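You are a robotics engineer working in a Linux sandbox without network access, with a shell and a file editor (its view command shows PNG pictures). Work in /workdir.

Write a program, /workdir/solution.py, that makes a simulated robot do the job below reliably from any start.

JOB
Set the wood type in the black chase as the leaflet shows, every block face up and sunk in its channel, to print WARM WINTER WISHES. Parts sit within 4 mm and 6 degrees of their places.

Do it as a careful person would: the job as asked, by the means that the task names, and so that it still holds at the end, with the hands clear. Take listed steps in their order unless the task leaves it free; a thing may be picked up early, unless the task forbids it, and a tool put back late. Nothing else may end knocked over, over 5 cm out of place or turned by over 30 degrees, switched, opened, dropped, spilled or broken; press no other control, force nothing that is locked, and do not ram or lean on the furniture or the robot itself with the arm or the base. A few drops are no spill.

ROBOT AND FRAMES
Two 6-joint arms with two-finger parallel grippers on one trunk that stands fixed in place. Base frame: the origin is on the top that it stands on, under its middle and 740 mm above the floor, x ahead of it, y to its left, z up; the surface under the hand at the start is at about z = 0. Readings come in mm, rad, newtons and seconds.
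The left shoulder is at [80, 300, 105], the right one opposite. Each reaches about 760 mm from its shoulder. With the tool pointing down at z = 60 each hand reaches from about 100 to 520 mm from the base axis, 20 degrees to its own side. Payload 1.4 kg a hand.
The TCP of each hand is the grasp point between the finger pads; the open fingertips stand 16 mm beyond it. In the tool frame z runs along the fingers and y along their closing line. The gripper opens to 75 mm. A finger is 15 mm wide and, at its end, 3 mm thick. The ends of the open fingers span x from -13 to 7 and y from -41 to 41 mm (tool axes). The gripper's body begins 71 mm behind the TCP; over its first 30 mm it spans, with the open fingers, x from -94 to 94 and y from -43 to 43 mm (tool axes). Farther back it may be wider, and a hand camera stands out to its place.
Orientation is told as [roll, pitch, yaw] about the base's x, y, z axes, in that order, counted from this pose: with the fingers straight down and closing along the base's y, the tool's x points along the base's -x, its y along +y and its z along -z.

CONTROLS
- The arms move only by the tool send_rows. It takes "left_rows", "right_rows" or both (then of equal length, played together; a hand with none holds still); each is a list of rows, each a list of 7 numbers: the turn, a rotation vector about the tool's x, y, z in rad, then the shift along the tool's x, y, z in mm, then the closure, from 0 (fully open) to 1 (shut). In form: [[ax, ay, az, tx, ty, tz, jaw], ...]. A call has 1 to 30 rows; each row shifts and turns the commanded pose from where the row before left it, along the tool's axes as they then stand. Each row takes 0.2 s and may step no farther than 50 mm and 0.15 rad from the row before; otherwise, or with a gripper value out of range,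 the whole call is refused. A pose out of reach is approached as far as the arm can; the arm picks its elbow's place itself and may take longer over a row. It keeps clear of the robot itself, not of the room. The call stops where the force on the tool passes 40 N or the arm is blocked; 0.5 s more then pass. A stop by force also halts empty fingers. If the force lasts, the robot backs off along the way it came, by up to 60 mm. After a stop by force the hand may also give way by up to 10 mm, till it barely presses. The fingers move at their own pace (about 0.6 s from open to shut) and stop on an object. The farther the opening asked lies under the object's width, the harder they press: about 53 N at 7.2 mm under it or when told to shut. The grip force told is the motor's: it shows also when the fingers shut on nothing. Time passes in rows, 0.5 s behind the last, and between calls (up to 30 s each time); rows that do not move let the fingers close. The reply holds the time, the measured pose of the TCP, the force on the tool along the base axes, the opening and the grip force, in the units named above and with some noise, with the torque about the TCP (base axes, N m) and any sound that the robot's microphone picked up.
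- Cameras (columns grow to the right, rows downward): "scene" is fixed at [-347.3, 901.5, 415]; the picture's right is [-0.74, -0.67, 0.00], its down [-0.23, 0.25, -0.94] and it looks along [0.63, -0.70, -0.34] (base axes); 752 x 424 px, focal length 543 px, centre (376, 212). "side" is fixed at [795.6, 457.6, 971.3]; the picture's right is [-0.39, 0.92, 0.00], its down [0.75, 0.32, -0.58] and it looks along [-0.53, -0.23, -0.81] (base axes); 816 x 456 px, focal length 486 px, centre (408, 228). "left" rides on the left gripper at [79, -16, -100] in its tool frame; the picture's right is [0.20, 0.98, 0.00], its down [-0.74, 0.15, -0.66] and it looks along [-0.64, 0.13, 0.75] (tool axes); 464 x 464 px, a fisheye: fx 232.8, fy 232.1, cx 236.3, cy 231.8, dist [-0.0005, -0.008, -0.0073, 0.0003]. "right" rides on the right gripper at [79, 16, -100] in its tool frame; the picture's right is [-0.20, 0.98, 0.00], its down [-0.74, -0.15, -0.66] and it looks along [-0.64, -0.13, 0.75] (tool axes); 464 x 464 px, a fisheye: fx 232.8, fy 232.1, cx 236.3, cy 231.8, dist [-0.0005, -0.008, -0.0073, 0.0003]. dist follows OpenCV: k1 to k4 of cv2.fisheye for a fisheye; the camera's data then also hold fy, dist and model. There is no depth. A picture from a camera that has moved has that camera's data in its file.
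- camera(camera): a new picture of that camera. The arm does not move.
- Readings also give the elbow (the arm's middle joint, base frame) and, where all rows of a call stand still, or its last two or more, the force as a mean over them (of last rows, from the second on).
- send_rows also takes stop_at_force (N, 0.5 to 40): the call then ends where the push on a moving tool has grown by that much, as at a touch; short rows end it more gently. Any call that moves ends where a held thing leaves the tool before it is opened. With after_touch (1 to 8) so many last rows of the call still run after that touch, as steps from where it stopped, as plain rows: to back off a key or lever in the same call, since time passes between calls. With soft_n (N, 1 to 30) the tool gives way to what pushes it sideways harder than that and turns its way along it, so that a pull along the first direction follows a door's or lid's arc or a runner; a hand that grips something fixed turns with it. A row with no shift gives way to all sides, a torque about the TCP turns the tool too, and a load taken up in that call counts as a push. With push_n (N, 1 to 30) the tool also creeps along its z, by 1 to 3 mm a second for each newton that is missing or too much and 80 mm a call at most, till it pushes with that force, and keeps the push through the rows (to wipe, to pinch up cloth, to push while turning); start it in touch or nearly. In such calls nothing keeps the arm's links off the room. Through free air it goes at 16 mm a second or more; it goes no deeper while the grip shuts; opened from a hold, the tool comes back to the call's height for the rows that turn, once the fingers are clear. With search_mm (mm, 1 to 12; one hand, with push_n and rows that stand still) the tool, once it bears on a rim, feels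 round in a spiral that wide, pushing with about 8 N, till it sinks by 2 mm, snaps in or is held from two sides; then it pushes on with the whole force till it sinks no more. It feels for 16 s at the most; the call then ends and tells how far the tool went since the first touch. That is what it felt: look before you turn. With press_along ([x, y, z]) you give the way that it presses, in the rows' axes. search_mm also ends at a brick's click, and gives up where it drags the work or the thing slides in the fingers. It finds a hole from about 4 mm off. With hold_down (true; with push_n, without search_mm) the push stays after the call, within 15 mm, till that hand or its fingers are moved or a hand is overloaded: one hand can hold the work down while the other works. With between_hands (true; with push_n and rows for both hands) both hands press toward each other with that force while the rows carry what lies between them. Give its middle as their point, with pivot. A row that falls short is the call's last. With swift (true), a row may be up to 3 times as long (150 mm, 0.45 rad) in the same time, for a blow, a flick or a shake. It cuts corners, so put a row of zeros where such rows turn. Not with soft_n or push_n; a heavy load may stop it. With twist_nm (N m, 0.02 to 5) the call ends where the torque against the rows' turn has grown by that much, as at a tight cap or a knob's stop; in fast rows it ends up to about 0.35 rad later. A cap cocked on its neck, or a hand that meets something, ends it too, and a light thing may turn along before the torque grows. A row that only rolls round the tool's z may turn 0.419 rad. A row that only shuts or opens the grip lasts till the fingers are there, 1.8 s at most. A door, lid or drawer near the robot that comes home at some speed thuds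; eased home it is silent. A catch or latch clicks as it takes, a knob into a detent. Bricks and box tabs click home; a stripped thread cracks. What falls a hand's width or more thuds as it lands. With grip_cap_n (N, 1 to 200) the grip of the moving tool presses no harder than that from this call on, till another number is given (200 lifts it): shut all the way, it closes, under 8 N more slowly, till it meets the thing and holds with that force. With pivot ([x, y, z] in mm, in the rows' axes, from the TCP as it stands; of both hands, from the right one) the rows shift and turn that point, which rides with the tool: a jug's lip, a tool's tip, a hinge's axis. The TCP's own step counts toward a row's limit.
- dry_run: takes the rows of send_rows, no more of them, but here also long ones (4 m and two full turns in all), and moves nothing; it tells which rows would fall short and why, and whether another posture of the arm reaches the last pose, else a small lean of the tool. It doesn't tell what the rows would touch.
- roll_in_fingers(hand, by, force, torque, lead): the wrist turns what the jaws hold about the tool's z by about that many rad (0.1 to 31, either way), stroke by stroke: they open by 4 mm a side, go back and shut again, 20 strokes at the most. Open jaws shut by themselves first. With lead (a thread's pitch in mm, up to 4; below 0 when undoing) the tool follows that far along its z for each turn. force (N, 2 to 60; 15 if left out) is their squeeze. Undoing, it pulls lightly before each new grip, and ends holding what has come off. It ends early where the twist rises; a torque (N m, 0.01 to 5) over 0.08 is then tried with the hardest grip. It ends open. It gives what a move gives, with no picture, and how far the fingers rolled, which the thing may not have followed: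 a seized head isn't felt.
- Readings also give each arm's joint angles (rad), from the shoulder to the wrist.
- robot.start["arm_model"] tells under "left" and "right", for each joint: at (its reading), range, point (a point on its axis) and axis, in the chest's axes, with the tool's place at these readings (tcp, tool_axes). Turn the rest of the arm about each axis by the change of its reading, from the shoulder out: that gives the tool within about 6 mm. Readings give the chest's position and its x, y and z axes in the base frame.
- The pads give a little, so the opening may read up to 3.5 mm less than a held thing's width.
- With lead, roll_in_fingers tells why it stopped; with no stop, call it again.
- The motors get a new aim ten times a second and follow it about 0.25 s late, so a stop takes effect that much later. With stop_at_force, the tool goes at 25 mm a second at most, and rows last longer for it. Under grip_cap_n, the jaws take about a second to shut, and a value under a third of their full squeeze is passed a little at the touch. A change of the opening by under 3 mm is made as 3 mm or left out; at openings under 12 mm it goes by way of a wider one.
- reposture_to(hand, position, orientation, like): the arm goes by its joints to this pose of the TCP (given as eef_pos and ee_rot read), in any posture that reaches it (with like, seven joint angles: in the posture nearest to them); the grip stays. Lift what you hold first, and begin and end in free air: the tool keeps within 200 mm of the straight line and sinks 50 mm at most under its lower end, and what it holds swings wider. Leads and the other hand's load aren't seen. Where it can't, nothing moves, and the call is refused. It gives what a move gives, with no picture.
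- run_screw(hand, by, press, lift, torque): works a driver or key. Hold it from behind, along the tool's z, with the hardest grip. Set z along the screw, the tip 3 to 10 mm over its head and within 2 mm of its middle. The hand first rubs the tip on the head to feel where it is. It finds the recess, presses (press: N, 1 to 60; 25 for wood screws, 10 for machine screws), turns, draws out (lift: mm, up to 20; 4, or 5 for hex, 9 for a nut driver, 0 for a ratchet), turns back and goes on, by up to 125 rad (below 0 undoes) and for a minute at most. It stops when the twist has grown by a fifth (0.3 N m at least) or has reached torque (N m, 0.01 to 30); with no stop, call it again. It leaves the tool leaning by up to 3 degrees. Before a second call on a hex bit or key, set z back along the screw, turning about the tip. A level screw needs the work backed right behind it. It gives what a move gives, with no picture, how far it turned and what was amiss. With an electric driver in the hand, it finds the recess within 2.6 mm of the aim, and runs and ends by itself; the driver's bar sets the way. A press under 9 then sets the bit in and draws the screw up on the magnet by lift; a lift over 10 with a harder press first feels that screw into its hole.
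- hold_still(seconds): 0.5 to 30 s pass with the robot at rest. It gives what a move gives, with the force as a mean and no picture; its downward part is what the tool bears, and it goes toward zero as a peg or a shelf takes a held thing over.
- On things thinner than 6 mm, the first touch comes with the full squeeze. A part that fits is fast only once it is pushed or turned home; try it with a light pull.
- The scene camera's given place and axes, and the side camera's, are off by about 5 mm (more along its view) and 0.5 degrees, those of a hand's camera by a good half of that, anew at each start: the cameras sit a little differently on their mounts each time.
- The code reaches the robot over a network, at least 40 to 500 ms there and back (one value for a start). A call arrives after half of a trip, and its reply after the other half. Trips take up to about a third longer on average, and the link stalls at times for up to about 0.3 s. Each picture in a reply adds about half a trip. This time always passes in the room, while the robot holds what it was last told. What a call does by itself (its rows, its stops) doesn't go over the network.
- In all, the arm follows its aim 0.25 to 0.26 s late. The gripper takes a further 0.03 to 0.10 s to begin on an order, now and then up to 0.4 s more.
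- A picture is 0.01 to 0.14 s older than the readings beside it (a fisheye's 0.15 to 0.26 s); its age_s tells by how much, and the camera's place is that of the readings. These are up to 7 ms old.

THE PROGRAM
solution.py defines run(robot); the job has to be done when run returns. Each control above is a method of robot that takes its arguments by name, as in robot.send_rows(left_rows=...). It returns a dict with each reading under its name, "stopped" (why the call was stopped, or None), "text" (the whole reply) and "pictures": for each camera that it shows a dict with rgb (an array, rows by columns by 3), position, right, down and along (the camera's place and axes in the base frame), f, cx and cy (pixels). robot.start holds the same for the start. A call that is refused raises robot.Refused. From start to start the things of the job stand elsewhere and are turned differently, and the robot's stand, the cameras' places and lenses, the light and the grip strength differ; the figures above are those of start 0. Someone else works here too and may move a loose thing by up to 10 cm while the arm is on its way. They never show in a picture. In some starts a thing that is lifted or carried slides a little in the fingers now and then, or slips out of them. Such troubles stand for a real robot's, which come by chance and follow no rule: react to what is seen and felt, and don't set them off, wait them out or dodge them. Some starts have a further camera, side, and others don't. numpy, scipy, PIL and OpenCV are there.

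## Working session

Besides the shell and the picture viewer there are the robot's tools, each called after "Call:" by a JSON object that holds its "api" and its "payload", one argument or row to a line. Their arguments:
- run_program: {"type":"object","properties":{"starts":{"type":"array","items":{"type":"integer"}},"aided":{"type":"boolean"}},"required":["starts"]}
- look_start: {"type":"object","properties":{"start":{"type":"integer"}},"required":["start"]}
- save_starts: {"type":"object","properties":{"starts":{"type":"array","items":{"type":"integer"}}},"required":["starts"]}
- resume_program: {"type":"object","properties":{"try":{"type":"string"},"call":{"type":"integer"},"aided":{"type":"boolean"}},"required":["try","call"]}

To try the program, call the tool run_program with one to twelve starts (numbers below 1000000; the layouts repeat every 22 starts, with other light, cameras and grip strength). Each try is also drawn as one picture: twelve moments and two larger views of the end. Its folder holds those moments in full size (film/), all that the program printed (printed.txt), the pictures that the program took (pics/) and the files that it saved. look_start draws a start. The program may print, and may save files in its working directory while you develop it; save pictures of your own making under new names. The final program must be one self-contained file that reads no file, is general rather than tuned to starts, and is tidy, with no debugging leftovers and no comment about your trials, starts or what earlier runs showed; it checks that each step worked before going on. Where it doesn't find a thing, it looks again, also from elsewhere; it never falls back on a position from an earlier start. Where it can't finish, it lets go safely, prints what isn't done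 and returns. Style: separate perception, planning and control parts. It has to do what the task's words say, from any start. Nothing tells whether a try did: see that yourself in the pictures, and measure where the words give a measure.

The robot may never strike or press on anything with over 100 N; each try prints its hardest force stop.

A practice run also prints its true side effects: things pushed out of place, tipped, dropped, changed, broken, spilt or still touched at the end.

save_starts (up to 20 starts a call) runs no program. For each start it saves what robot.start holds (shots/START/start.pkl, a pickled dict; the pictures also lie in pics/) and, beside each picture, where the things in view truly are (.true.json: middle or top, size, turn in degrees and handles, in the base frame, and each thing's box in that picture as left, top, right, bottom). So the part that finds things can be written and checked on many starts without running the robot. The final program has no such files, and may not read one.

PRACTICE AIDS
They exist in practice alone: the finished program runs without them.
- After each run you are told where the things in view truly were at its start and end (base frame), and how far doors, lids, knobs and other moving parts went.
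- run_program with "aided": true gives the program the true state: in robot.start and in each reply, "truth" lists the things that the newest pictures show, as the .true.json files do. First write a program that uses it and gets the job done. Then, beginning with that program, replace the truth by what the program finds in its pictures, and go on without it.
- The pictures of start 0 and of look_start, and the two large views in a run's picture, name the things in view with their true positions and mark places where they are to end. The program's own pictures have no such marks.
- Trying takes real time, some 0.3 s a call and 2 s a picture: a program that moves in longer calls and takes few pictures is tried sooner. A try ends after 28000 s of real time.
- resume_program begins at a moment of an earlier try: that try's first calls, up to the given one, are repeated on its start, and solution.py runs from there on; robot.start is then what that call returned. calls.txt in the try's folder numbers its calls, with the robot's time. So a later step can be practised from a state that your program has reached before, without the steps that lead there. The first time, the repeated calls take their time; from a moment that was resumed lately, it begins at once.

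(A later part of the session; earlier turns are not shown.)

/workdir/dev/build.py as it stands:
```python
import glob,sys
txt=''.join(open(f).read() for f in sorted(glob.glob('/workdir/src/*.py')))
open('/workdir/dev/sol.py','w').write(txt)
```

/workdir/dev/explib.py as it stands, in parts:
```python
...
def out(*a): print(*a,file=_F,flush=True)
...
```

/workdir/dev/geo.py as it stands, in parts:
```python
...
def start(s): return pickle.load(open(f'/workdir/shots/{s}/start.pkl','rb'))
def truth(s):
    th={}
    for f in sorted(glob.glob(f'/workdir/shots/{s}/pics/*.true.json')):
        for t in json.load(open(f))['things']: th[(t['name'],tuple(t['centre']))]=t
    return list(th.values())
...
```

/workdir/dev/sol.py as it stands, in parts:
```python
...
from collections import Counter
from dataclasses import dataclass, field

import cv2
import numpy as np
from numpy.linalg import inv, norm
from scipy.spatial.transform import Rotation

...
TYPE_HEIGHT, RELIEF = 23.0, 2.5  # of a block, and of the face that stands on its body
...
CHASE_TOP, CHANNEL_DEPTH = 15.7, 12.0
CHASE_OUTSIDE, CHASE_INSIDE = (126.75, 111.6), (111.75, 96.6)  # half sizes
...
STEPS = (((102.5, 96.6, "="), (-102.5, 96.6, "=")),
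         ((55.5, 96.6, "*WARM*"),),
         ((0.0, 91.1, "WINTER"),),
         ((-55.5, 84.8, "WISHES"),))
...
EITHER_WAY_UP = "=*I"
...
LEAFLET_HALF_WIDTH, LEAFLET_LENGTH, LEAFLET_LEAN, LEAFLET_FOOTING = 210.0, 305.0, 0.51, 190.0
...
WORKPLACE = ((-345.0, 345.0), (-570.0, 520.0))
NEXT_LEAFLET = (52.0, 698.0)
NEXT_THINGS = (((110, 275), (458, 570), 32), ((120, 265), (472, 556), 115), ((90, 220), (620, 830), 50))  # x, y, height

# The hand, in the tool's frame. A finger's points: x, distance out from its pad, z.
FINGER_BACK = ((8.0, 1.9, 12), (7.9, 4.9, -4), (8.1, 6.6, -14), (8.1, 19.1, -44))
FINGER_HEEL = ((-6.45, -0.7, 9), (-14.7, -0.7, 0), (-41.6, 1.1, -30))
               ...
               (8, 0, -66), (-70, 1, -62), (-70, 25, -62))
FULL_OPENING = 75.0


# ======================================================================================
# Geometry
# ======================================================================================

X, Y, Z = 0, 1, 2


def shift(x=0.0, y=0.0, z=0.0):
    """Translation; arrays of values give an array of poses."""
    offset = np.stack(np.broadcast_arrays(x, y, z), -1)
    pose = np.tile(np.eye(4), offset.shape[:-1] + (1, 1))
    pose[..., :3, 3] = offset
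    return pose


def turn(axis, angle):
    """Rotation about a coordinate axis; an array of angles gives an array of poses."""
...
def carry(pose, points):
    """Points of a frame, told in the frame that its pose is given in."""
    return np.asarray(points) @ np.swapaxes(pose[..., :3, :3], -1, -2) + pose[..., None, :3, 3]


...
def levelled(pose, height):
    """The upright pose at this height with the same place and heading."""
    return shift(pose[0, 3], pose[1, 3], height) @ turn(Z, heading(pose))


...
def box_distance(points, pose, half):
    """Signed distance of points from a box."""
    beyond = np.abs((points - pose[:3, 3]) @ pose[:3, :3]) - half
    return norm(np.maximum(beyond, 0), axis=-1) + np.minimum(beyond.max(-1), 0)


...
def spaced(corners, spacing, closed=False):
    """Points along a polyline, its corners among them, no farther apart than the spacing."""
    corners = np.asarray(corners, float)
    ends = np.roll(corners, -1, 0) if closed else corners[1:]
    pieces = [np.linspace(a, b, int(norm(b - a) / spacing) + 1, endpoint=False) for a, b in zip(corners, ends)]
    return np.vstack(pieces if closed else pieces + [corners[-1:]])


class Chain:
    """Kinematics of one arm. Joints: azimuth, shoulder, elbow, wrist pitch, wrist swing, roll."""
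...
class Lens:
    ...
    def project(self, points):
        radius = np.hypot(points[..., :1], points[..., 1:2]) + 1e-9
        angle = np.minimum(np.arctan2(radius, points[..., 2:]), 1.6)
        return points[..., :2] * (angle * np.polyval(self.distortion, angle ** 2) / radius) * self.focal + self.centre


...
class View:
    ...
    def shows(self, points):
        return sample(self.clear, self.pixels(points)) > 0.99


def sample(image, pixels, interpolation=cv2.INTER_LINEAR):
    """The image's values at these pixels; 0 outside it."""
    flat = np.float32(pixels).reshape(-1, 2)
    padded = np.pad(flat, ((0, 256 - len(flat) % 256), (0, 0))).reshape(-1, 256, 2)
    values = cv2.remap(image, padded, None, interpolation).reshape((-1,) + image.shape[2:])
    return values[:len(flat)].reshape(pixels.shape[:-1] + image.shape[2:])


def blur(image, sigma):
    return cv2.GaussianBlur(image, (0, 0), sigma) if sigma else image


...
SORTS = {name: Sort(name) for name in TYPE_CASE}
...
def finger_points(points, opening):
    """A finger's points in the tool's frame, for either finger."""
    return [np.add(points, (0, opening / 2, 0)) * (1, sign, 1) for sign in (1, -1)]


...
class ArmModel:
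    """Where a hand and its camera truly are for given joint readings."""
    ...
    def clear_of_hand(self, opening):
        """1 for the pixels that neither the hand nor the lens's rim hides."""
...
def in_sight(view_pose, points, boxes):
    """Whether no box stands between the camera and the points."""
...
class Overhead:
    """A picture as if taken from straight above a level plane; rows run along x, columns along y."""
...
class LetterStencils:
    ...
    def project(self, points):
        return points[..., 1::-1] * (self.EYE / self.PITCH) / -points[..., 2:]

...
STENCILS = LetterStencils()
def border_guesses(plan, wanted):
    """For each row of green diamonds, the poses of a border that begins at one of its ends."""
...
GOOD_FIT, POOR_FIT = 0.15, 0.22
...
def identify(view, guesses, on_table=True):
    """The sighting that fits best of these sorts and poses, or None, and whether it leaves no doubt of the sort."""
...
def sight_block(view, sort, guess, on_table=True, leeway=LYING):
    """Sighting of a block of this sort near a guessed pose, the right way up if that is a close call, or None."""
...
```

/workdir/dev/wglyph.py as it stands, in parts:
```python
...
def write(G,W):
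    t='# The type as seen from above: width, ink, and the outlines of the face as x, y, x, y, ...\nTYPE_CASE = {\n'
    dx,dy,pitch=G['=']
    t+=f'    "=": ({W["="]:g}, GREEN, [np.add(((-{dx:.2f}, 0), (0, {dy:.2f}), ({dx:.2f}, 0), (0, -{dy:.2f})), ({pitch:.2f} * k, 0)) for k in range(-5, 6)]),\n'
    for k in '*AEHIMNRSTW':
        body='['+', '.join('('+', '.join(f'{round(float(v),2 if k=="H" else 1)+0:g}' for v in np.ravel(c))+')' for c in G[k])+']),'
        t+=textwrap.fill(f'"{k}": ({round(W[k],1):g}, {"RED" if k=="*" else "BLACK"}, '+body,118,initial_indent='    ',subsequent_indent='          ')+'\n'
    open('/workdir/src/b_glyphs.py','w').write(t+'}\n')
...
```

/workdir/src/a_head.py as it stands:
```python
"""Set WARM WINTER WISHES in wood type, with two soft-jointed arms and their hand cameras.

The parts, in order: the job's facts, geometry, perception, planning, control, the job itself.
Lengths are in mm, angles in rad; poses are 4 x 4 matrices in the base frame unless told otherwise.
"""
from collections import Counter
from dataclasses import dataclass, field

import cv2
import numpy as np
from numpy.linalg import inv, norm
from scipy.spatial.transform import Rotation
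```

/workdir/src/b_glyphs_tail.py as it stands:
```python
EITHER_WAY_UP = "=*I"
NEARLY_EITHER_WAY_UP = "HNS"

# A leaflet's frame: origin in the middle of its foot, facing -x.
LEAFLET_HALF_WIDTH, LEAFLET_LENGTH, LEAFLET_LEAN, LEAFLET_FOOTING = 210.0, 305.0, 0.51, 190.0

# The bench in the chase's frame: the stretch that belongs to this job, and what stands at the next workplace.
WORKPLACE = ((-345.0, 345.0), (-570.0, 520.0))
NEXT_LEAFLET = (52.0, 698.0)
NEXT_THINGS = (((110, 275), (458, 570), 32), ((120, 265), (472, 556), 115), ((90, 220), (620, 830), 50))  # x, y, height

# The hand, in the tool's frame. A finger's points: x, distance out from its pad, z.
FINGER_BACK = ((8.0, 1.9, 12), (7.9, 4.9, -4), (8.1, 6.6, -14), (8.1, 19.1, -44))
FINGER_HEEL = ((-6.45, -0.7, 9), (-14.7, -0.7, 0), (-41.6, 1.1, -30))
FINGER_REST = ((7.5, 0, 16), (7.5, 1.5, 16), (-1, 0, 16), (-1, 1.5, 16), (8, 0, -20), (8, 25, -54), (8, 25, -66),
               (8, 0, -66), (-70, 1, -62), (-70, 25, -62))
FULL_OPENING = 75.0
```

```bash
cd /workdir; cat > src/h_bench.py <<'E'


# ---- What is known of the bench ----

@dataclass(eq=False)
class Thing:
    """The chase or a block, with the sightings of it since it last moved."""
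    pose: np.ndarray
    sort: Sort = None
    sure: bool = True  # of its sort
    sightings: list = field(default_factory=list)
    failures: Counter = field(default_factory=Counter)  # of the grips tried on it

    @property
    def box(self):
        return self.pose, self.sort.half


class Slot:
    """The place of one block in the form. A line is set from its -y end, each block against the one before."""

    def __init__(self, channel, index, before):
        self.x, self.channel_end, line = channel
        widths = [SORTS[name].width for name in line]
        self.sort, self.before, self.closes_line = SORTS[line[index]], before, index == len(line) - 1
        self.packed = sum(widths[:index]) + widths[index] / 2 - self.channel_end
        self.spread = self.packed + (2 * self.channel_end - sum(widths)) * (index + 1) / (len(line) + 1)
        self.name = f"{line[index]} of {line}" if len(line) > 1 else f"{'far' if self.x > 0 else 'near'} border"
        self.block = None

    def pose(self, y=None):
        """In the chase's frame, of the block sunk in its channel."""
        return shift(self.x, self.spread if y is None else y, TYPE_HEIGHT / 2 - CHANNEL_DEPTH) @ turn(Z, -np.pi / 2)


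def slots_of(step):
    slots = []
    for channel in step:
        for index in range(len(channel[2])):
            slots.append(Slot(channel, index, slots[-1] if index else None))
    return slots


def box_between(frame, *spans):
    low, high = np.transpose(spans)
    return frame @ shift(*(low + high) / 2), (high - low) / 2


def leaflet_boxes(pose, doubt):
    half_width = LEAFLET_HALF_WIDTH + doubt
    return [box_between(pose @ turn(Y, LEAFLET_LEAN), (-2 - doubt / 3, 6), (-half_width, half_width), (0, LEAFLET_LENGTH)),
            box_between(pose, (95, LEAFLET_FOOTING), (60 - half_width, half_width - 60), (0, 170))]


class Bench:
    """The chase, the furniture and the blocks, and which parts of the top still need a look."""

    CELL = 20.0

    def __init__(self, sighting):
        self.chase = Thing(levelled(sighting.pose, CHASE_TOP), sightings=[sighting])
        self.leaflet = None
        self.blocks = []
        self.steps = [slots_of(step) for step in STEPS]
        self.slots = sum(self.steps, [])
        self.furnish()
        steps = [np.arange(low, high, self.CELL) for low, high in WORKPLACE]
        cells = carry(self.chase.pose, np.stack(np.meshgrid(*steps, 0), -1).reshape(-1, 3))
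        self.cells = cells[cells[:, X] > 0] * (1, 1, 0) + (0, 0, STENCILS.HEIGHT)
        self.doubt = np.ones(len(self.cells))
        self.bare = np.zeros(len(self.cells), bool)

    def furnish(self):
        floor = levelled(self.chase.pose, 0)
        own = (floor @ shift(CHASE_OUTSIDE[X] + 35), 50) if self.leaflet is None else (self.leaflet, 3)
        self.furniture = (leaflet_boxes(*own) + leaflet_boxes(floor @ shift(*NEXT_LEAFLET) @ turn(Z, np.pi), 12)
                          + [box_between(floor, x, y, (0, height)) for x, y, height in NEXT_THINGS]
                          + [box_between(np.eye(4), *spans) for spans in MAST])

    @property
    def chase_box(self):
        return self.chase.pose @ shift(z=-CHASE_TOP / 2), np.r_[CHASE_OUTSIDE, CHASE_TOP / 2]

    @property
    def loose(self):
        fast = [slot.block for slot in self.slots]
        return [block for block in self.blocks if block not in fast]

    def missing(self):
        """The sorts that the form needs and that have not been found."""
        return (Counter(slot.sort for slot in self.slots)
                - Counter(block.sort for block in self.blocks if block.sure))

    def over_chase(self, points, margin=0.0):
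        return box_distance(points, self.chase.pose, np.r_[CHASE_OUTSIDE, 1e3]) < margin

    def move_chase(self, pose):
        """The chase is seen at this pose; what lies in it goes along."""
        pose = levelled(pose, CHASE_TOP)
        for block in self.blocks:
            if self.over_chase(block.pose[:3, 3]):
                block.pose = pose @ inv(self.chase.pose) @ block.pose
        self.chase.pose = pose

    def lose(self, block):
        """The block is not where it was: forget it, and look round there."""
        self.blocks.remove(block)
        self.suspect(block.pose[:3, 3], 130 + block.sort.half[X])

    def suspect(self, place, radius):
        near = norm((self.cells - place)[:, :2], axis=1) < radius
        self.doubt[near], self.bare[near] = 1, False

    def well_seen(self, cameras, lens, clear, points):
        """Per camera pose, whether it shows the surroundings of each point from steeply enough above."""
        rays = points - cameras[..., None, :3, 3]
        inner = cv2.erode(clear, np.ones((31, 31)), borderValue=0)
        steep = norm(rays[..., :2], axis=-1) < -0.95 * rays[..., Z]
        return steep & (sample(inner, lens.project(rays @ cameras[..., :3, :3])) > 0.99)

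    def study(self, view, held=None):
        """Bring the blocks on the table up to date with a picture."""
        screens = self.furniture + ([(held.pose, held.sort.half + 3)] if held else [])
        plan = Overhead(view, STENCILS.HEIGHT, 2, 1.2 * (view.pose[2, 3] - STENCILS.HEIGHT), screens)
        for block in self.loose:
            if block is not held and not self.over_chase(block.pose[:3, 3]):
                self.review(block, view, screens)
        wanted = ~self.over_chase(plan.points, 12) & (plan.points[..., X] > 0)
        for pose, half in self.furniture + [block.box for block in self.blocks if block.sure and block is not held]:
            wanted &= self.beside(view, plan.points, pose, half)
        for guesses in border_guesses(plan, wanted):
            self.add(*identify(view, guesses))
        for block in self.blocks:
            if block.sort.is_border and block is not held:
                wanted &= self.beside(view, plan.points, *block.box)
        for guesses in STENCILS.guesses(plan, wanted):
            self.add(*identify(view, guesses))
        self.tick_off(plan, screens)

    @staticmethod
    def beside(view, points, pose, half):
        """Whether the camera's rays through these points miss a box and its surroundings."""
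        eye = view.pose[:3, 3]
        return in_sight(view.pose, eye + (points - eye) * (eye[Z] / (eye[Z] - points[..., Z:])), [(pose, half + 5)])

    def review(self, block, view, screens):
        """Measure a known block anew if the picture shows it well, and forget it if it is gone."""
        outline = carry(block.pose, block.sort.corners[4:] * (0.6, 1, 1))
        ray = block.pose[:3, 3] - view.pose[:3, 3]
        if norm(ray[:2]) > -ray[Z] or not (view.shows(outline) & in_sight(view.pose, outline, screens)).all():
            return
        found = sight_block(view, block.sort, block.pose) if block.sure else None
        if found and found.misfit < GOOD_FIT + 0.03:
            if norm((found.pose - block.pose)[:2, 3]) > 8:
                block.sightings = []
            block.pose = levelled(found.pose, TYPE_HEIGHT / 2)
            block.sightings.append(found)
        elif block.sure:
            self.lose(block)
        else:
            self.blocks.remove(block)

    def add(self, sighting, sure):
        if sighting is None:
            return
        block = Thing(levelled(sighting.pose, TYPE_HEIGHT / 2), sighting.sort, sure, [sighting])
        points = carry(block.pose, spaced(block.sort.half * [(-0.8, 0, 0), (0.8, 0, 0)], 8))
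        same = [other for other in self.blocks if box_distance(points, *other.box).min() < 4]
        if not any(other.sure for other in same):
            self.blocks = [other for other in self.blocks if other not in same] + [block]

    def tick_off(self, plan, screens):
        view, cells = plan.view, plan.cells(self.cells)
        bare = sample(cv2.erode(np.float32(plan.bare), np.ones((9, 9))), cells) > 0.99
        self.doubt[self.well_seen(view.pose, view.lens, view.clear, self.cells)] *= 0.3
        self.bare = bare | (self.bare & (sample(blur(np.float32(plan.woody), 3), cells) < 0.05))
        self.doubt[bare | self.over_chase(self.cells, 10)] = 0
        for block in self.blocks:
            if block.sure:
                self.doubt[box_distance(self.cells, *block.box) < 22] = 0
E
python3 - <<'E'
p='/workdir/src/h_bench.py'; s=open(p).read()
s=s.replace("self.tick_off(plan, screens)","self.tick_off(plan)").replace("def tick_off(self, plan, screens)","def tick_off(self, plan)")
open(p,'w').write(s)
p='/workdir/src/b_glyphs_tail.py'; s=open(p).read()
s=s.replace("# The hand, in","MAST = (((-48, 48), (-48, 48), (0, 70)), ((-30, 30), (-30, 30), (0, 900)))  # in the base frame\n\n# The hand, in")
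s=s.replace("FULL_OPENING = 75.0\n",'''FULL_OPENING = 75.0
PINCH = np.array([1.0, 0.0, 11.0])  # the middle of the pads' hold on a block

# Balls that fill the left arm, as x, y, z, radius: upper arm, forearm, wrist (each in its joint's frame), and hand.
LINK_BALLS = {1: [(0, 0, z, 42) for z in (0, 53, 106, 159, 212, 264)],
              2: [(-60, 0, z, 42) for z in (40, 90, 140, 190, 245)],
              4: [(0, 0, -35, 38), (0, 0, 0, 38), (0, 0, 40, 38)]}
HAND_BALLS = ([(x, y, -82, 27) for x in (-68, -40, -11) for y in (-36, 0, 36)]
              + [(79, -16, -100, 25), (48, -8, -110, 20), (15, 0, -110, 22)])
''')
open(p,'w').write(s)
E
cat > src/i_plan.py <<'E'


# ======================================================================================
# Planning
# ======================================================================================

CARRY_HEIGHT = 40.0  # of the lowest point of the fingers and of what they hold
GRIP_HEIGHT = 10.5  # of the fingertips over the foot of a held block
ENTRY_TILT = {False: 0.13, True: 0.24}  # with which a letter, or a border, enters its channel


def finger_outline(opening):
    """Points all over the lower parts of both fingers, in the tool's frame."""
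    lines = [spaced(line, 6) for line in (((7.5, 1.5, 16),) + FINGER_BACK, ((-1, 1.5, 16),) + FINGER_HEEL,
                                          ((7.5, 0, 16), (8, 0, -20)), ((3, 1.5, 16), (-4, 5, -4), (-16, 14, -36)))]
    return np.vstack(finger_points(np.vstack(lines), opening))


@dataclass(eq=False)
class Grip:
    """A way to hold a block."""
    hold: np.ndarray  # the tool's pose in the block's frame
    width: float
    cost: float
    sets: bool  # whether the block can go into a channel like this


def grips_for(sort):
    grips = []
    for crosswise in (False,) if sort.is_border else (False, True):
        for flip in (0, np.pi):
            for offset in (0, 25, -25, 50, -50) if sort.is_border else (0,):
                for tilt in (0, 0.15, -0.15, 0.33, -0.33, 0.5, -0.5):
                    hold = (turn(Z, flip + crosswise * np.pi / 2) @ shift(offset) @ turn(Y, np.pi + tilt)
                            @ shift(*-PINCH))
                    hold[2, 3] += GRIP_HEIGHT - sort.half[Z] - carry(hold, finger_outline(0))[:, Z].min()
                    grips.append(Grip(hold, sort.width if crosswise else sort.depth,
                                      4 * abs(tilt) + abs(offset) / 40 + 0.2 * crosswise,
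                                      not crosswise and abs(tilt) < (0.4 if sort.is_border else 0.2)))
    return grips


GRIPS = {sort: grips_for(sort) for sort in SORTS.values()}


@dataclass
class Transfer:
    """One pick and place: into a slot, or onto the table for a new grip."""
    block: Thing
    side: str
    grip: Grip
    goal: np.ndarray  # of the block
    cost: float
    slot: Slot = None


class Body:
    """The room that an arm takes up."""

    def __init__(self, model):
        self.model = model
        self.hand = np.array(HAND_BALLS, float) * (1, model.chain.side, 1, 1)
        self.links = {joint: np.array(balls, float) for joint, balls in LINK_BALLS.items()}
        self.foot = np.array([(*model.chain.root[:2], z, 48) for z in (20, 60, 105)])

    def end_balls(self, load=None):
        """The hand's balls with the fingers' and those of a load, which is a sort and its pose in the tool's frame."""
        fingers = [np.insert(points, 3, (5, 10, 16, 16), 1) for points in
                   finger_points([(3, 0, 11), (-3, 0, -6), (-10, 4, -36), (-36, 0, -44)], FULL_OPENING * 0.85)]
        if load:
            sort, pose = load
            points = carry(pose, spaced(np.outer((-1, 1), (max(sort.half[X] - 10, 1), 0, 0)), 20))
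            fingers.append(np.insert(points, 3, sort.half[Y] + 4, 1))
        return np.vstack([self.hand] + fingers)

    def balls(self, joints, load=None):
        """Centres and radii; those of the upper arm come first, those of the hand last."""
        frames = self.model.chain.frames(joints + self.model.offsets)
        parts = [(frames[joint], balls) for joint, balls in self.links.items()] + [(frames[-1], self.end_balls(load))]
        return (np.concatenate([carry(self.model.base @ frame, balls[:, :3]) for frame, balls in parts], -2),
                np.concatenate([balls[:, 3] for _, balls in parts]))

    def clearance(self, joints, boxes, others, load=None):
        """Least distance from the boxes, from other balls, from the table, and of the hand from its own arm."""
        centres, radii = self.balls(joints, load)
        upper, hand = len(self.links[1]), sum(map(len, self.links.values()))
        gaps = [(box_distance(centres[..., 2:, :], *box) - radii[2:]).min(-1) for box in boxes]
        gaps.append((centres[..., hand:hand + len(self.hand), Z] - self.hand[:, 3]).min(-1) - TYPE_HEIGHT)
        gaps.append(ball_gap(centres, radii, others[:, :3], others[:, 3]))
        gaps.append(ball_gap(centres[..., hand:, :], radii[hand:], self.foot[:, :3], self.foot[:, 3]))
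        gaps.append(ball_gap(centres[..., hand:, :], radii[hand:], centres[..., :upper, :], radii[:upper]))
        return np.min(gaps, 0)


def ball_gap(centres, radii, other_centres, other_radii):
    distances = norm(centres[..., None, :] - other_centres[..., None, :, :], axis=-1)
    return (distances - radii[:, None] - other_radii).min((-1, -2))


def strain(joints):
    """Cost of postures: it grows toward the joints' limits and the stretched elbow, and is infinite beyond."""
    low = np.where(np.arange(6) == 2, Chain.BEND + 0.17, Chain.LOW)
    slack = np.nan_to_num(np.minimum(joints - low, Chain.HIGH - joints), nan=-1)
    return np.where(slack.min(-1) > 0.045, (np.clip(1 - slack / 0.35, 0, 1) ** 2).sum(-1), np.inf)


def lowest(tools, load=None):
    """Height of the lowest point of the fingers and the load."""
    points = np.vstack(finger_points([(7.5, 0, 16), (-1, 0, 16)], 50))
    if load:
        points = np.vstack([points, carry(load[1], load[0].corners)])
    return carry(tools, points)[..., Z].min(-1)


def raised(tools, load=None, height=CARRY_HEIGHT):
    return shift(z=np.maximum(height - lowest(tools, load), 0)) @ tools


class Planner:
    """Postures, routes and grips for one arm at a time, while the other rests."""

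    MARGIN = 8.0

    def __init__(self, models, bench):
        self.models, self.bench = models, bench
        self.bodies = {side: Body(model) for side, model in models.items()}
        self.resting = {}  # the joints at which each arm waits for the other
        self.stations = {side: self.upright_postures(side, (85,), (0,)) for side in models}
        self.lookouts = {side: self.upright_postures(side, (110, 155), (0, 0.4)) for side in models}

    def upright_postures(self, side, heights, leans):
        chain = self.models[side].chain
        azimuth, radius, roll, height, lean = (values.ravel() for values in np.meshgrid(
            np.arange(-1.8, 1.81, 0.2), np.arange(190, 541, 50), np.linspace(-1.8, 1.8, 7), heights, leans))
        tools = (shift(*chain.root[:2]) @ turn(Z, azimuth) @ shift(radius, 0, height) @ turn(Y, np.pi - lean)
                 @ turn(Z, roll) @ shift(Chain.TOOL[0, 3]))
        joints = chain.joints(tools)
        return joints[(strain(joints) < 1.2) & (tools[:, 0, 3] > 20)]

    def clearance(self, side, joints, load=None, other_joints=None):
        other = OTHER[side]
        centres, radii = self.bodies[other].balls(self.resting[other] if other_joints is None else other_joints)
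        others = np.vstack([np.c_[centres, radii + 15], self.bodies[other].foot])
        return self.bodies[side].clearance(joints, self.bench.furniture, others, load)

    def posture_cost(self, side, tools, load=None):
        """Cost of these poses of the tool; infinite where they are out of reach or touch something."""
        joints = self.models[side].joints(tools)
        cost = strain(joints)
        able = np.isfinite(cost)
        gap = self.clearance(side, joints[able], load)
        cost[able] += np.where(gap > self.MARGIN / 2, np.clip(1 - gap / 25, 0, 1) * 2, np.inf)
        return cost

    # ---- Routes ----

    def leg(self, side, start, end, load, other_joints):
        """The straight way in the joints, lifted where it would sag, or None if something is in the way."""
        model = self.models[side]
        path = np.linspace(start, end, int(np.abs(end - start).max() / 0.05) + 2)
        tools = model.tool(path)
        path = model.joints(raised(tools, load, min(CARRY_HEIGHT, *lowest(tools[[0, -1]], load))))
        if not ((path > Chain.LOW) & (path < Chain.HIGH)).all():
            return None
        gap = self.clearance(side, path, load, other_joints)
        away = np.abs(path[:, None] - path[[0, -1]]).max(-1)
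        needed = np.minimum((gap[[0, -1]] - 2 + 20 * away).min(-1), 2 * self.MARGIN)
        return path if (gap >= needed).all() else None

    def route(self, side, start, end, load=None, other_joints=None):
        """Joint angles along a free way, or None."""
        def leg(first, second):
            return self.leg(side, first, second, load, other_joints)

        direct = leg(start, end)
        if direct is not None:
            return direct
        stations = self.stations[side]
        stations = stations[self.clearance(side, stations, load, other_joints) > 2 * self.MARGIN]
        stations = stations[np.argsort(norm(stations - start, axis=1) + norm(stations - end, axis=1))][:150]
        outward, inward = [], []
        for station in stations:
            first, last = leg(start, station), leg(station, end)
            if first is not None and last is not None:
                return np.vstack([first, last])
            outward += [first] if first is not None else []
            inward += [last] if last is not None else []
        for first, last in sorted(product(outward, inward), key=lambda pair: norm(pair[0][-1] - pair[1][0]))[:100]:
            between = leg(first[-1], last[0])
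            if between is not None:
                return np.vstack([first, between, last])
        return None

    def rests(self, side):
        """Postures in which an arm is out of the other's way, the best first."""
        stations, model = self.stations[side], self.models[side]
        gap = self.bodies[side].clearance(stations, self.bench.furniture, self.bodies[OTHER[side]].foot)
        centres, _ = self.bodies[side].balls(stations)
        inward = (-centres[..., Y] * model.chain.side).max(-1)
        cost = np.maximum(inward, -280) / 40 + model.tool(stations)[:, 0, 3] / 200 + 0.5 * np.abs(stations[:, 5])
        return stations[gap > 22][np.argsort(cost[gap > 22])]

    # ---- Where to look from ----

    def prospects(self, side, points):
        """The free lookouts of an arm, and which of the points each shows well."""
        model, lookouts = self.models[side], self.lookouts[side]
        lookouts = lookouts[self.clearance(side, lookouts) > 3 * self.MARGIN]
        cameras = model.camera(lookouts)
        seen = self.bench.well_seen(cameras, model.lens, model.clear_of_hand(FULL_OPENING), points)
        for camera, row in zip(cameras, seen):
            row[row] = in_sight(camera, points[row], self.bench.furniture)
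        return lookouts, seen

    # ---- Grips and transfers ----

    def finger_room(self, tool, opening, block):
        """Least distance of the fingers from the chase and from the other blocks."""
        points = carry(tool, finger_outline(opening))
        boxes = [other.box for other in self.bench.blocks
                 if other is not block and box_distance(tool[:3, 3], *other.box) < 90]
        return min([box_distance(points, *box).min() for box in boxes] + [50.0])

    def opening_for(self, block, grip):
        """How far to open the fingers on their way down to a block, or None if there is no room for them."""
        tool = block.pose @ grip.hold
        for spare in (18, 12, 8):
            points = carry(tool, finger_outline(grip.width + spare))
            on_chase = self.bench.over_chase(block.pose[:3, 3])
            if (self.finger_room(tool, grip.width + spare, block) > 2
                    and (on_chase or box_distance(points, *self.bench.chase_box).min() > 2)):
                return grip.width + spare
        return None

    def site_costs(self, side, poses, sort, grip):
        """Cost of taking or leaving a block at these poses with this grip."""
        load = (sort, inv(grip.hold))
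        tools = poses @ grip.hold
        return self.posture_cost(side, np.stack([tools, raised(tools, load)]), load).max(0)

    def pick_options(self, block):
        """Cost, side and grip of each way to take a block."""
        options = []
        for side, grip in product(self.models, GRIPS[block.sort]):
            cost = self.site_costs(side, block.pose, block.sort, grip) + grip.cost + 3 * block.failures[side, grip]
            opening = self.opening_for(block, grip) if np.isfinite(cost) else None
            if opening:
                options.append((cost + (18 + grip.width - opening) / 10, side, grip))
        return sorted(options, key=lambda option: option[0])

    def entry_costs(self, side, pose, sort, hold):
        """Cost of entering a channel at this pose, with the block tilted to either side."""
        tilts = turn(X, ENTRY_TILT[sort.is_border] * np.array([1, -1]))
        return self.posture_cost(side, shift(z=CHANNEL_DEPTH + 15) @ pose @ tilts @ hold)

    def set_options(self, slot):
        """Cost, side, grip and the block's pose of each way to fill a slot."""
        options = []
        turns = (0, np.pi) if slot.sort.name in EITHER_WAY_UP else (0,)
        for side, grip, angle in product(self.models, GRIPS[slot.sort], turns):
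            pose = self.bench.chase.pose @ slot.pose() @ turn(Z, angle)
            cost = self.site_costs(side, pose, slot.sort, grip) if grip.sets else np.inf
            if np.isfinite(cost):
                cost += self.entry_costs(side, pose, slot.sort, grip.hold).min() / 2 + grip.cost
                options += [(cost, side, grip, pose)] if np.isfinite(cost) else []
        return sorted(options, key=lambda option: option[0])

    def free_spots(self, block):
        """Poses on the bare table with room round them for this block and the fingers."""
        bench, sort = self.bench, block.sort
        known = bench.bare | (box_distance(bench.cells, *block.box) < 25)
        poses = (shift(*bench.cells[known, :2].T, TYPE_HEIGHT / 2)[:, None] @ turn(Z, np.radians(np.arange(0, 360, 15))))
        poses = poses.reshape(-1, 4, 4)
        spine = carry(poses, spaced(np.outer((-1, 1), (max(sort.half[X] - 15, 1), 0, 0)), 20))
        boxes = [other.box for other in bench.blocks if other is not block] + [bench.chase_box] + bench.furniture
        room = np.min([box_distance(spine, *box).min(-1) for box in boxes], 0) - sort.half[Y]
        unknown = cKDTree(bench.cells[~known, :2]).query(spine[..., :2])[0].min(-1)
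        good = (room > 20) & (unknown > Bench.CELL * 0.7) & (spine[..., X].min(-1) > 60)
        return poses[good], np.clip(1 - room[good] / 45, 0, 1) * 2

    def regrip(self, block, picks, sets):
        """The best transfer to a spot from which the block can be taken for its slot, or None."""
        spots, crowding = self.free_spots(block)
        crowding = crowding + norm((spots - self.bench.chase.pose)[:, :2, 3], axis=1) / 400
        best = None
        for (pick_cost, side, grip), (set_cost, next_side, next_grip, _) in product(picks, sets):
            base = pick_cost + set_cost + 3 + 0.5 * (side != next_side)
            rough = (strain(self.models[side].joints(spots @ grip.hold)) + crowding
                     + strain(self.models[next_side].joints(spots @ next_grip.hold)))
            order = np.argsort(rough)[:300]
            order = order[base + rough[order] < (best.cost if best else np.inf)]
            if len(order):
                costs = (base + crowding[order] + self.site_costs(side, spots[order], block.sort, grip)
                         + self.site_costs(next_side, spots[order], block.sort, next_grip))
                if costs.min() < (best.cost if best else np.inf):
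                    best = Transfer(block, side, grip, spots[order[costs.argmin()]], costs.min())
        return best

    def next_transfer(self, slot):
        """The first transfer of the best way to fill a slot with one of the known blocks, or None."""
        sets, transfers = self.set_options(slot), []
        for block in self.bench.loose:
            if block.sure and block.sort is slot.sort:
                picks = self.pick_options(block)
                direct = [Transfer(block, side, grip, pose, pick_cost + set_cost, slot)
                          for (pick_cost, side, grip), (set_cost, set_side, set_grip, pose) in product(picks, sets)
                          if side == set_side and grip is set_grip]
                if min((transfer.cost for transfer in direct), default=np.inf) > 4:
                    direct.append(self.regrip(block, best_of_each_side(picks), best_of_each_side(sets)))
                transfers += filter(None, direct)
        return min(transfers, key=lambda transfer: transfer.cost, default=None)


def best_of_each_side(options, count=3):
    return [option for side in OTHER for option in [option for option in options if option[1] == side][:count]]
E
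python3 - <<'E'
p='/workdir/src/a_head.py'; s=open(p).read()
s=s.replace("from dataclasses import dataclass, field\n","from dataclasses import dataclass, field\nfrom itertools import product\n").replace("from scipy.spatial.transform","from scipy.spatial import cKDTree\nfrom scipy.spatial.transform")
open(p,'w').write(s)
p='/workdir/src/b_glyphs_tail.py'; s=open(p).read()
s=s.replace("# The hand, in",'OTHER = {"left": "right", "right": "left"}\n\n# The hand, in')
open(p,'w').write(s)
E
cd dev; python3 build.py; cat > p1.py <<'E'
import geo,pickle,time,sys
from sol import *
np.set_printoptions(linewidth=200,suppress=True,precision=2)
def read_pose(rd,h):
    T=shift(*rd[h+'_eef_pos']); T[:3,:3]=Rotation.from_euler('xyz',rd[h+'_ee_rot']).as_matrix()@np.diag([-1,1,-1]); return T
C=pickle.load(open('chase_xy.pkl','rb'))
def world(s):
    st=geo.start(s); models={h:ArmModel(h,st['pictures'][h],read_pose(st,h)) for h in('left','right')}
    class S: pose=shift(C[s][0],C[s][1],15.7)
    b=Bench(S); b.leaflet=levelled(b.chase.pose,0)@shift(163); b.furnish()
    for t in geo.truth(s):
        n=t['name']; n='=' if 'border' in n else '*' if 'star' in n else n.split()[1].upper() if n.startswith('letter') else None
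        if n: b.blocks.append(Thing(shift(*t['centre'][:2],11.5)@turn(Z,np.radians(t['yaw'])),SORTS[n]))
    b.bare[:]=True
    P=Planner(models,b)
    for h in models: P.resting[h]=P.rests(h)[0]
    return st,models,b,P
if __name__=='__main__':
  for s in map(int,sys.argv[1:]):
    st,models,b,P=world(s); t=time.time(); out=[]
    for slot in b.slots:
        if not any(k.sort is slot.sort for k in b.loose):
            out.append(slot.sort.name.lower()+('' if P.set_options(slot) else '[NOSET]')); continue
        txt=slot.sort.name
        for _ in range(3):
            T=P.next_transfer(slot)
            if T is None: txt+='[NONE %d %s]'%(len(P.set_options(slot)),[(k.pose[:2,3].round().tolist(),len(P.pick_options(k))) for k in b.loose if k.sort is slot.sort]); break
            load=(slot.sort,inv(T.grip.hold)); m=models[T.side]
            q0,q1=(m.joints(raised(p@T.grip.hold,load)) for p in(T.block.pose,T.goal))
            if P.route(T.side,P.resting[T.side],q0) is None or P.route(T.side,q0,q1,load) is None: txt+='[NOROUTE]'
            txt+=T.side[0]+('%.0f'%T.cost if T.cost>5 else ''); T.block.pose=T.goal
            if T.slot: slot.block=T.block; break
        out.append(txt)
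    print(s,round(C[s][1]),[models[h].tool(P.resting[h])[:2,3].round().tolist() for h in models],' '.join(out),round(time.time()-t))
E
python3 p1.py 0 1 2 3 4 5 6 7 8 9 > /tmp/a.txt 2>&1 & python3 p1.py 10 11 12 13 14 15 16 17 18 19; wait; cat /tmp/a.txt
```

```text
10 30 [[48.0, 696.0], [48.0, -696.0]] =l =r *r Wrr Arr Rll M[NOROUTE]l[NOROUTE]l *r[NOROUTE]l Wll Ir Nrr T[NOROUTE]l7l Ell Rll Wl7l Il s h e s 38
11 -82 [[48.0, 696.0], [48.0, -696.0]] =r =[NOROUTE]l *r Wr Ar R[NOROUTE]l7r M[NOROUTE]l *r Wrr Ir Nr Trr E[NOROUTE]l R[NOROUTE]l7[NOROUTE]l W[NOROUTE]lr Ir5r s h e s 26
12 14 [[48.0, 696.0], [48.0, -696.0]] =l =r *r Wl Ar Rl6[NOROUTE]l M[NOROUTE]l *[NOROUTE]l Wl Ir Nrr T[NOROUTE]l El R[NONE 4 [([609.0, 291.0], 0)]] Wrr Il s h e s 21
13 -48 [[48.0, 696.0], [48.0, -696.0]] =r =[NOROUTE]l *r Wr Arr R[NOROUTE]l M[NOROUTE]l[NOROUTE]l *r6[NOROUTE]l Wr Ir Nr Tr E[NOROUTE]l R[NONE 5 [([144.0, 281.0], 0)]] W[NOROUTE]l I[NOROUTE]l s h e s 26
14 208 [[48.0, 696.0], [48.0, -696.0]] =l =r6l *l Wl Arl Rl Ml *rl Wl Il Nl Tl El R[NONE 6 [([146.0, 294.0], 0)]] Wl Il7l s h e s 21
15 168 [[48.0, 696.0], [48.0, -696.0]] =rl =[NONE 82 [([472.0, 538.0], 0)]] *l Wl Al Rl Ml *rl Wl Il Nl Tl El Rl W[NONE 4 [([266.0, 638.0], 0)]] Ill s h e s 23
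16 122 [[48.0, 696.0], [48.0, -696.0]] =l =r *r Wl Ar[NOROUTE]l Rl Ml *l5l Wl Il N[NOROUTE]l Tr[NOROUTE]l El Rll Wll Ir s h e s 29
17 12 [[48.0, 696.0], [48.0, -696.0]] =r =l *r Wl Ar R[NOROUTE]l Ml *r[NOROUTE]l Wrr Ir Nr8r Tr E[NOROUTE]l[NOROUTE]l Rl[NOROUTE]l Wl7[NOROUTE]l Il s h e s 31
18 124 [[48.0, 696.0], [48.0, -696.0]] =l =r *l Wl Arl Rl Ml *l5l Wll Ir Nrl Tl Er8l Rl W[NONE 5 [([581.0, 387.0], 0)]] Il s h e s 26
19 -16 [[48.0, 696.0], [48.0, -696.0]] =[NOROUTE]l =[NONE 82 [([606.0, -321.0], 0)]] *r Wr Ar R[NOROUTE]l M[NOROUTE]l *r[NOROUTE]l W[NOROUTE]l Ir Nr Tr E[NOROUTE]l R[NOROUTE]l[NOROUTE]l W[NOROUTE]l I[NOROUTE]l s h e s 28
0 220 [[48.0, 696.0], [48.0, -696.0]] =l =r5 *l Wl Arl Rl Ml *l Wl Il Nrl Tl El Rl Wl6l Il7l s h e s 19
1 108 [[48.0, 696.0], [48.0, -696.0]] =r[NOROUTE]l =l6 *r Wl Arl Rl Ml *rl Wr I[NOROUTE]l Nr5l Tr[NOROUTE]l El Rl Wl Il s h e s 29
2 -82 [[48.0, 696.0], [48.0, -696.0]] =r =[NOROUTE]l *r Wr Ar R[NOROUTE]lr M[NOROUTE]l *r W[NOROUTE]lr Ir Nr Tr Er R[NOROUTE]l8[NOROUTE]l Wrr Ir s h e s 21
3 -186 [[48.0, 696.0], [48.0, -696.0]] =r =[NOROUTE]l *r Wr Ar Rr Mr *r Wr Ir Nr Tr E[NOROUTE]lr Rr Wr6r I[NOROUTE]lr s h e s 17
4 12 [[48.0, 696.0], [48.0, -696.0]] =l =r *r Wr Arr Rl Ml6[NOROUTE]l *r[NOROUTE]l Wlr Il Nrr Tr6r E[NOROUTE]l[NOROUTE]l Rl6l W[NONE 5 [([374.0, 448.0], 0)]] I[NONE 10 [([539.0, -223.0], 0)]] s h e s 28
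5 110 [[48.0, 696.0], [48.0, -696.0]] =l =r *r Wl A[NOROUTE]l Rl Ml * Wrl Il Nl Tl El Rl W[NONE 5 [([602.0, 357.0], 0)]] Ir Sl h e s 16
6 220 [[48.0, 696.0], [48.0, -696.0]] =l =rl *l Wl Al5l Rl Ml *rl Wl Il Nl Tl El Rl8l Wrl Il s h e s 19
7 220 [[48.0, 696.0], [48.0, -696.0]] =l =l *l Wl Al Rl Ml *l Wl Il Nl Tl El Rl6l Wrl Irl s h e s 15
8 -192 [[48.0, 696.0], [48.0, -696.0]] =r =[NOROUTE]l *r Wr Ar Rr M[NOROUTE]l6r *r Wr Ir Nr Tr Er R[NOROUTE]lr Wr6r Ir s h e s 15
9 -180 [[48.0, 696.0], [48.0, -696.0]] =r =[NOROUTE]l *r Wr Ar Rr Mr *r W[NOROUTE]lr Ir Nr Tr E[NOROUTE]lr R[NOROUTE]l6r W[NOROUTE]lr I[NONE 12 [([548.0, 69.0], 0)]] s h e s 25
```

```bash
cd /workdir; python3 - <<'E'
p='/workdir/src/i_plan.py'; s=open(p).read()
old=s[s.index("@dataclass(eq=False)\nclass Grip:"):s.index("GRIPS = {")]
new='''@dataclass(eq=False)
class Grip:
    """A way to take and hold a block. The poses are the tool's, in the block's frame."""
    approach: np.ndarray  # before the fingers shut; they may have to pull the block straight
    hold: np.ndarray
    width: float
    span: float  # the opening at which the fingers first touch
    cost: float
    sets: bool  # whether the block can go into a channel like this


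def grips_for(sort):
    """The plain grips, then the awkward ones for blocks at the edge of reach or next to furniture."""
    def at_height(pose, opening, height):
        return shift(z=height - sort.half[Z] - carry(pose, finger_outline(opening))[:, Z].min()) @ pose

    plain, awkward = [], []
    for crosswise, flip, offset, tilt in product((0,) if sort.is_border else (0, 1), (0, np.pi),
                                                 (0, 25, -25, 50, -50, 70, -70) if sort.is_border else (0,),
                                                 (0, 0.15, -0.15, 0.33, -0.33, 0.5, -0.5, -0.7)):
        site, tool = turn(Z, flip + crosswise * np.pi / 2) @ shift(offset), turn(Y, np.pi + tilt) @ shift(*-PINCH)
        hold, width = at_height(site @ tool, 0, GRIP_HEIGHT), sort.width if crosswise else sort.depth
        cost = 4 * abs(tilt) + (offset / 40) ** 2 + 0.2 * crosswise
        plain.append(Grip(hold, hold, width, width, cost,
                          not crosswise and abs(tilt) < (0.4 if sort.is_border else 0.2) and abs(offset) < 60))
        for lean, skew in product((0, 0.17, -0.17, 0.33, -0.33), (0,) if sort.is_border else (0, 0.4, -0.4)):
            span = width / np.cos(skew) + 14 * abs(skew) + 10 * abs(lean)
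            approach = at_height(site @ turn(Z, skew) @ turn(X, lean) @ tool, span + 12,
                                 max(3.5, GRIP_HEIGHT - abs(lean) * (span + 12) / 2))
            if lean or skew:
                awkward.append(Grip(approach, hold, width, span, cost + 2 + 9 * abs(lean) + 2 * abs(skew), False))
    return plain, awkward


'''
s=s.replace(old,new)
old=s[s.index("    def finger_room("):s.index("    def entry_costs(")]
new='''    def opening_for(self, block, grip):
        """How far to open the fingers on their way down to a block, or None if there is no room for them."""
        tool = block.pose @ grip.approach
        boxes = [other.box for other in self.bench.blocks
                 if other is not block and box_distance(tool[:3, 3], *other.box) < 90]
        boxes += [] if self.bench.over_chase(block.pose[:3, 3]) else [self.bench.chase_box]
        for spare in (18, 12, 8):
            points = carry(tool, finger_outline(grip.span + spare))
            if all(box_distance(points, *box).min() > 2 for box in boxes):
                return min(grip.span + spare, FULL_OPENING)
        return None

    def site_costs(self, side, tools):
        """Cost of going down to these poses of the tool and up again."""
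        return self.posture_cost(side, np.stack([tools, shift(z=CARRY_HEIGHT) @ tools])).max(0)

    def pick_options(self, block):
        """Cost, side and grip of the best ways to take a block."""
        options = []
        for grips in GRIPS[block.sort]:
            for side in self.models:
                costs = self.site_costs(side, block.pose @ np.array([grip.approach for grip in grips]))
                costs += [grip.cost + 3 * block.failures[side, grip] for grip in grips]
                for i in np.argsort(costs)[:min(30, np.isfinite(costs).sum())]:
                    opening = self.opening_for(block, grips[i])
                    options += [(costs[i] + (18 + grips[i].span - opening) / 10, side, grips[i])] if opening else []
            if any(cost < 4 for cost, _, _ in options):
                break
        return sorted(options, key=lambda option: option[0])

'''
s=s.replace(old,new)
s=s.replace("product(self.models, GRIPS[slot.sort], turns)","product(self.models, GRIPS[slot.sort][0], turns)")
s=s.replace("self.site_costs(side, pose, slot.sort, grip) if","self.site_costs(side, pose @ grip.hold) if")
s=s.replace("self.site_costs(side, spots[order], block.sort, grip)","self.site_costs(side, spots[order] @ grip.hold)").replace("self.site_costs(next_side, spots[order], block.sort, next_grip)","self.site_costs(next_side, spots[order] @ next_grip.hold)")
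s=s.replace('''    def posture_cost(self, side, tools, load=None):''','''    def posture_cost(self, side, tools):''').replace("gap = self.clearance(side, joints[able], load)","gap = self.clearance(side, joints[able])")
old=s[s.index("        centres, _ = self.bodies[side].balls(stations)"):s.index("    # ---- Where to look")]
new='''        centres, _ = self.bodies[side].balls(stations)
        inward = (-centres[..., Y] * model.chain.side).max(-1)
        reach = norm(model.tool(stations)[:, :2, 3] - model.chain.root[:2], axis=1)
        cost = np.maximum(inward, -280) / 40 + reach / 100 + 0.5 * np.abs(stations[:, [0, 5]]).sum(1)
        return stations[gap > 22][np.argsort(cost[gap > 22])]

'''
s=s.replace(old,new)
open(p,'w').write(s)
E
cd dev; sed -i 's/for p in(T.block.pose,T.goal))/for p in(T.block.pose@T.grip.approach@inv(T.grip.hold),T.goal))/' p1.py;  python3 build.py; time python3 -c "import sol"; export OMP_NUM_THREADS=1; python3 p1.py 0 1 2 3 4 5 6 7 8 9 > /tmp/a.txt 2>&1 & python3 p1.py 10 11 12 13 14 15 16 17 18 19; wait; cat /tmp/a.txt
```

```text
10 30 [[206.0, 355.0], [206.0, -355.0]] =l =r *r Wrr Ar5r Rll Mll *rl Wll Ir Nrr Tl7l Ell Rll Wl7l Il s h e s 19
11 -82 [[256.0, 300.0], [206.0, -355.0]] =r =l *r Wr Ar Rl7r Ml *r Wrr Ir Nr Trr El Rl7l Wlr Ir5r s h e s 18
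12 14 [[206.0, 355.0], [206.0, -355.0]] =l =r *r Wl Ar Rl6l Ml *l Wl Ir Nrr Tl El Rl10l Wrr Il s h e s 9
13 -48 [[206.0, 355.0], [206.0, -355.0]] =r =l *r Wr Arr Rl Mll *r6l Wr Ir Nr Tr El Rl11l Wl Il s h e s 8
14 208 [[206.0, 355.0], [206.0, -355.0]] =l =r6l *l Wl Arl Rl Ml *rl Wl Il Nl Tl El Rl9l Wl Il7l s h e s 11
15 168 [[206.0, 355.0], [206.0, -355.0]] =l =r *l Wl Al Rl Ml *rl Wl Il Nl Tl El Rl Wl11l Ill s h e s 11
16 122 [[206.0, 355.0], [206.0, -355.0]] =l =r *r Wl Arl Rl Ml *l5l Wl Il Nl Trl El Rll Wll Il s h e s 16
17 12 [[206.0, 355.0], [206.0, -355.0]] =r =l *r Wl Ar Rl Ml *rl Wrr Ir Nr8r Tr Ell Rll Wl7l Il s h e s 11
18 124 [[206.0, 355.0], [206.0, -355.0]] =l =r *l Wl Arl Rl Ml *l5l Wll Ir Nrl Tl El9l Rl Wl10l Il s h e s 16
19 -16 [[206.0, 355.0], [206.0, -355.0]] =l =r11r *r Wr Ar Rl Ml *rl Wl Ir Nr Tr El Rll Wl Il s h e s 8
0 220 [[206.0, 355.0], [206.0, -355.0]] =l =r6 *l Wl Arl Rl Ml *l Wl Il Nrl Tl El Rl Wl5l Il7l s h e s 12
1 108 [[206.0, 355.0], [206.0, -355.0]] =rl =l7 *r Wl Arl Rl Ml *rl Wl Il Nr5l Trl El Rl Wr Il s h e s 13
2 -82 [[256.0, 300.0], [206.0, -355.0]] =r =l *r Wr Ar Rlr Ml *r Wlr Ir Nr Tr Er Rl8l Wrr Ir s h e s 14
3 -186 [[93.0, 493.0], [206.0, -355.0]] =r =[NOROUTE]l *r Wr Ar Rr Mr *r Wr Ir Nr Tr E[NOROUTE]lr Rr Wr5r I[NOROUTE]lr s h e s 13
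4 12 [[206.0, 355.0], [206.0, -355.0]] =l =r *r Wr Arr Rl Ml6l *rl Wlr Il Nrr Tr6r Ell Rl6l Wl9l Ir10r s h e s 17
5 110 [[206.0, 355.0], [206.0, -355.0]] =l =r *r Wl Al Rl Ml * Wrl Il Nl Tl El Rl W[NONE 5 [([602.0, 357.0], 0)]] Ir Sl h e s 7
6 220 [[206.0, 355.0], [206.0, -355.0]] =l =rl *l Wl Al5l Rl Ml *rl Wl Il Nl Tl El Rl8l Wrl Il s h e s 17
7 220 [[206.0, 355.0], [206.0, -355.0]] =l =l *l Wl Al Rl Ml *l Wl Il Nl Tl El Rl6l Wrl Irl s h e s 9
8 -192 [[93.0, 493.0], [206.0, -355.0]] =r =[NOROUTE]l *r Wr Ar Rr M[NOROUTE]l6r *r Wr Ir Nr Tr Er R[NOROUTE]lr Wr6r Ir s h e s 13
9 -180 [[93.0, 493.0], [206.0, -355.0]] =r =r *r Wr Ar Rr Mr *r W[NOROUTE]lr Ir Nr Tr E[NOROUTE]lr R[NOROUTE]l6r W[NOROUTE]lr I[NOROUTE]l10r s h e s 19
real	0m3.720s
user	0m3.545s
sys	0m0.149s
```

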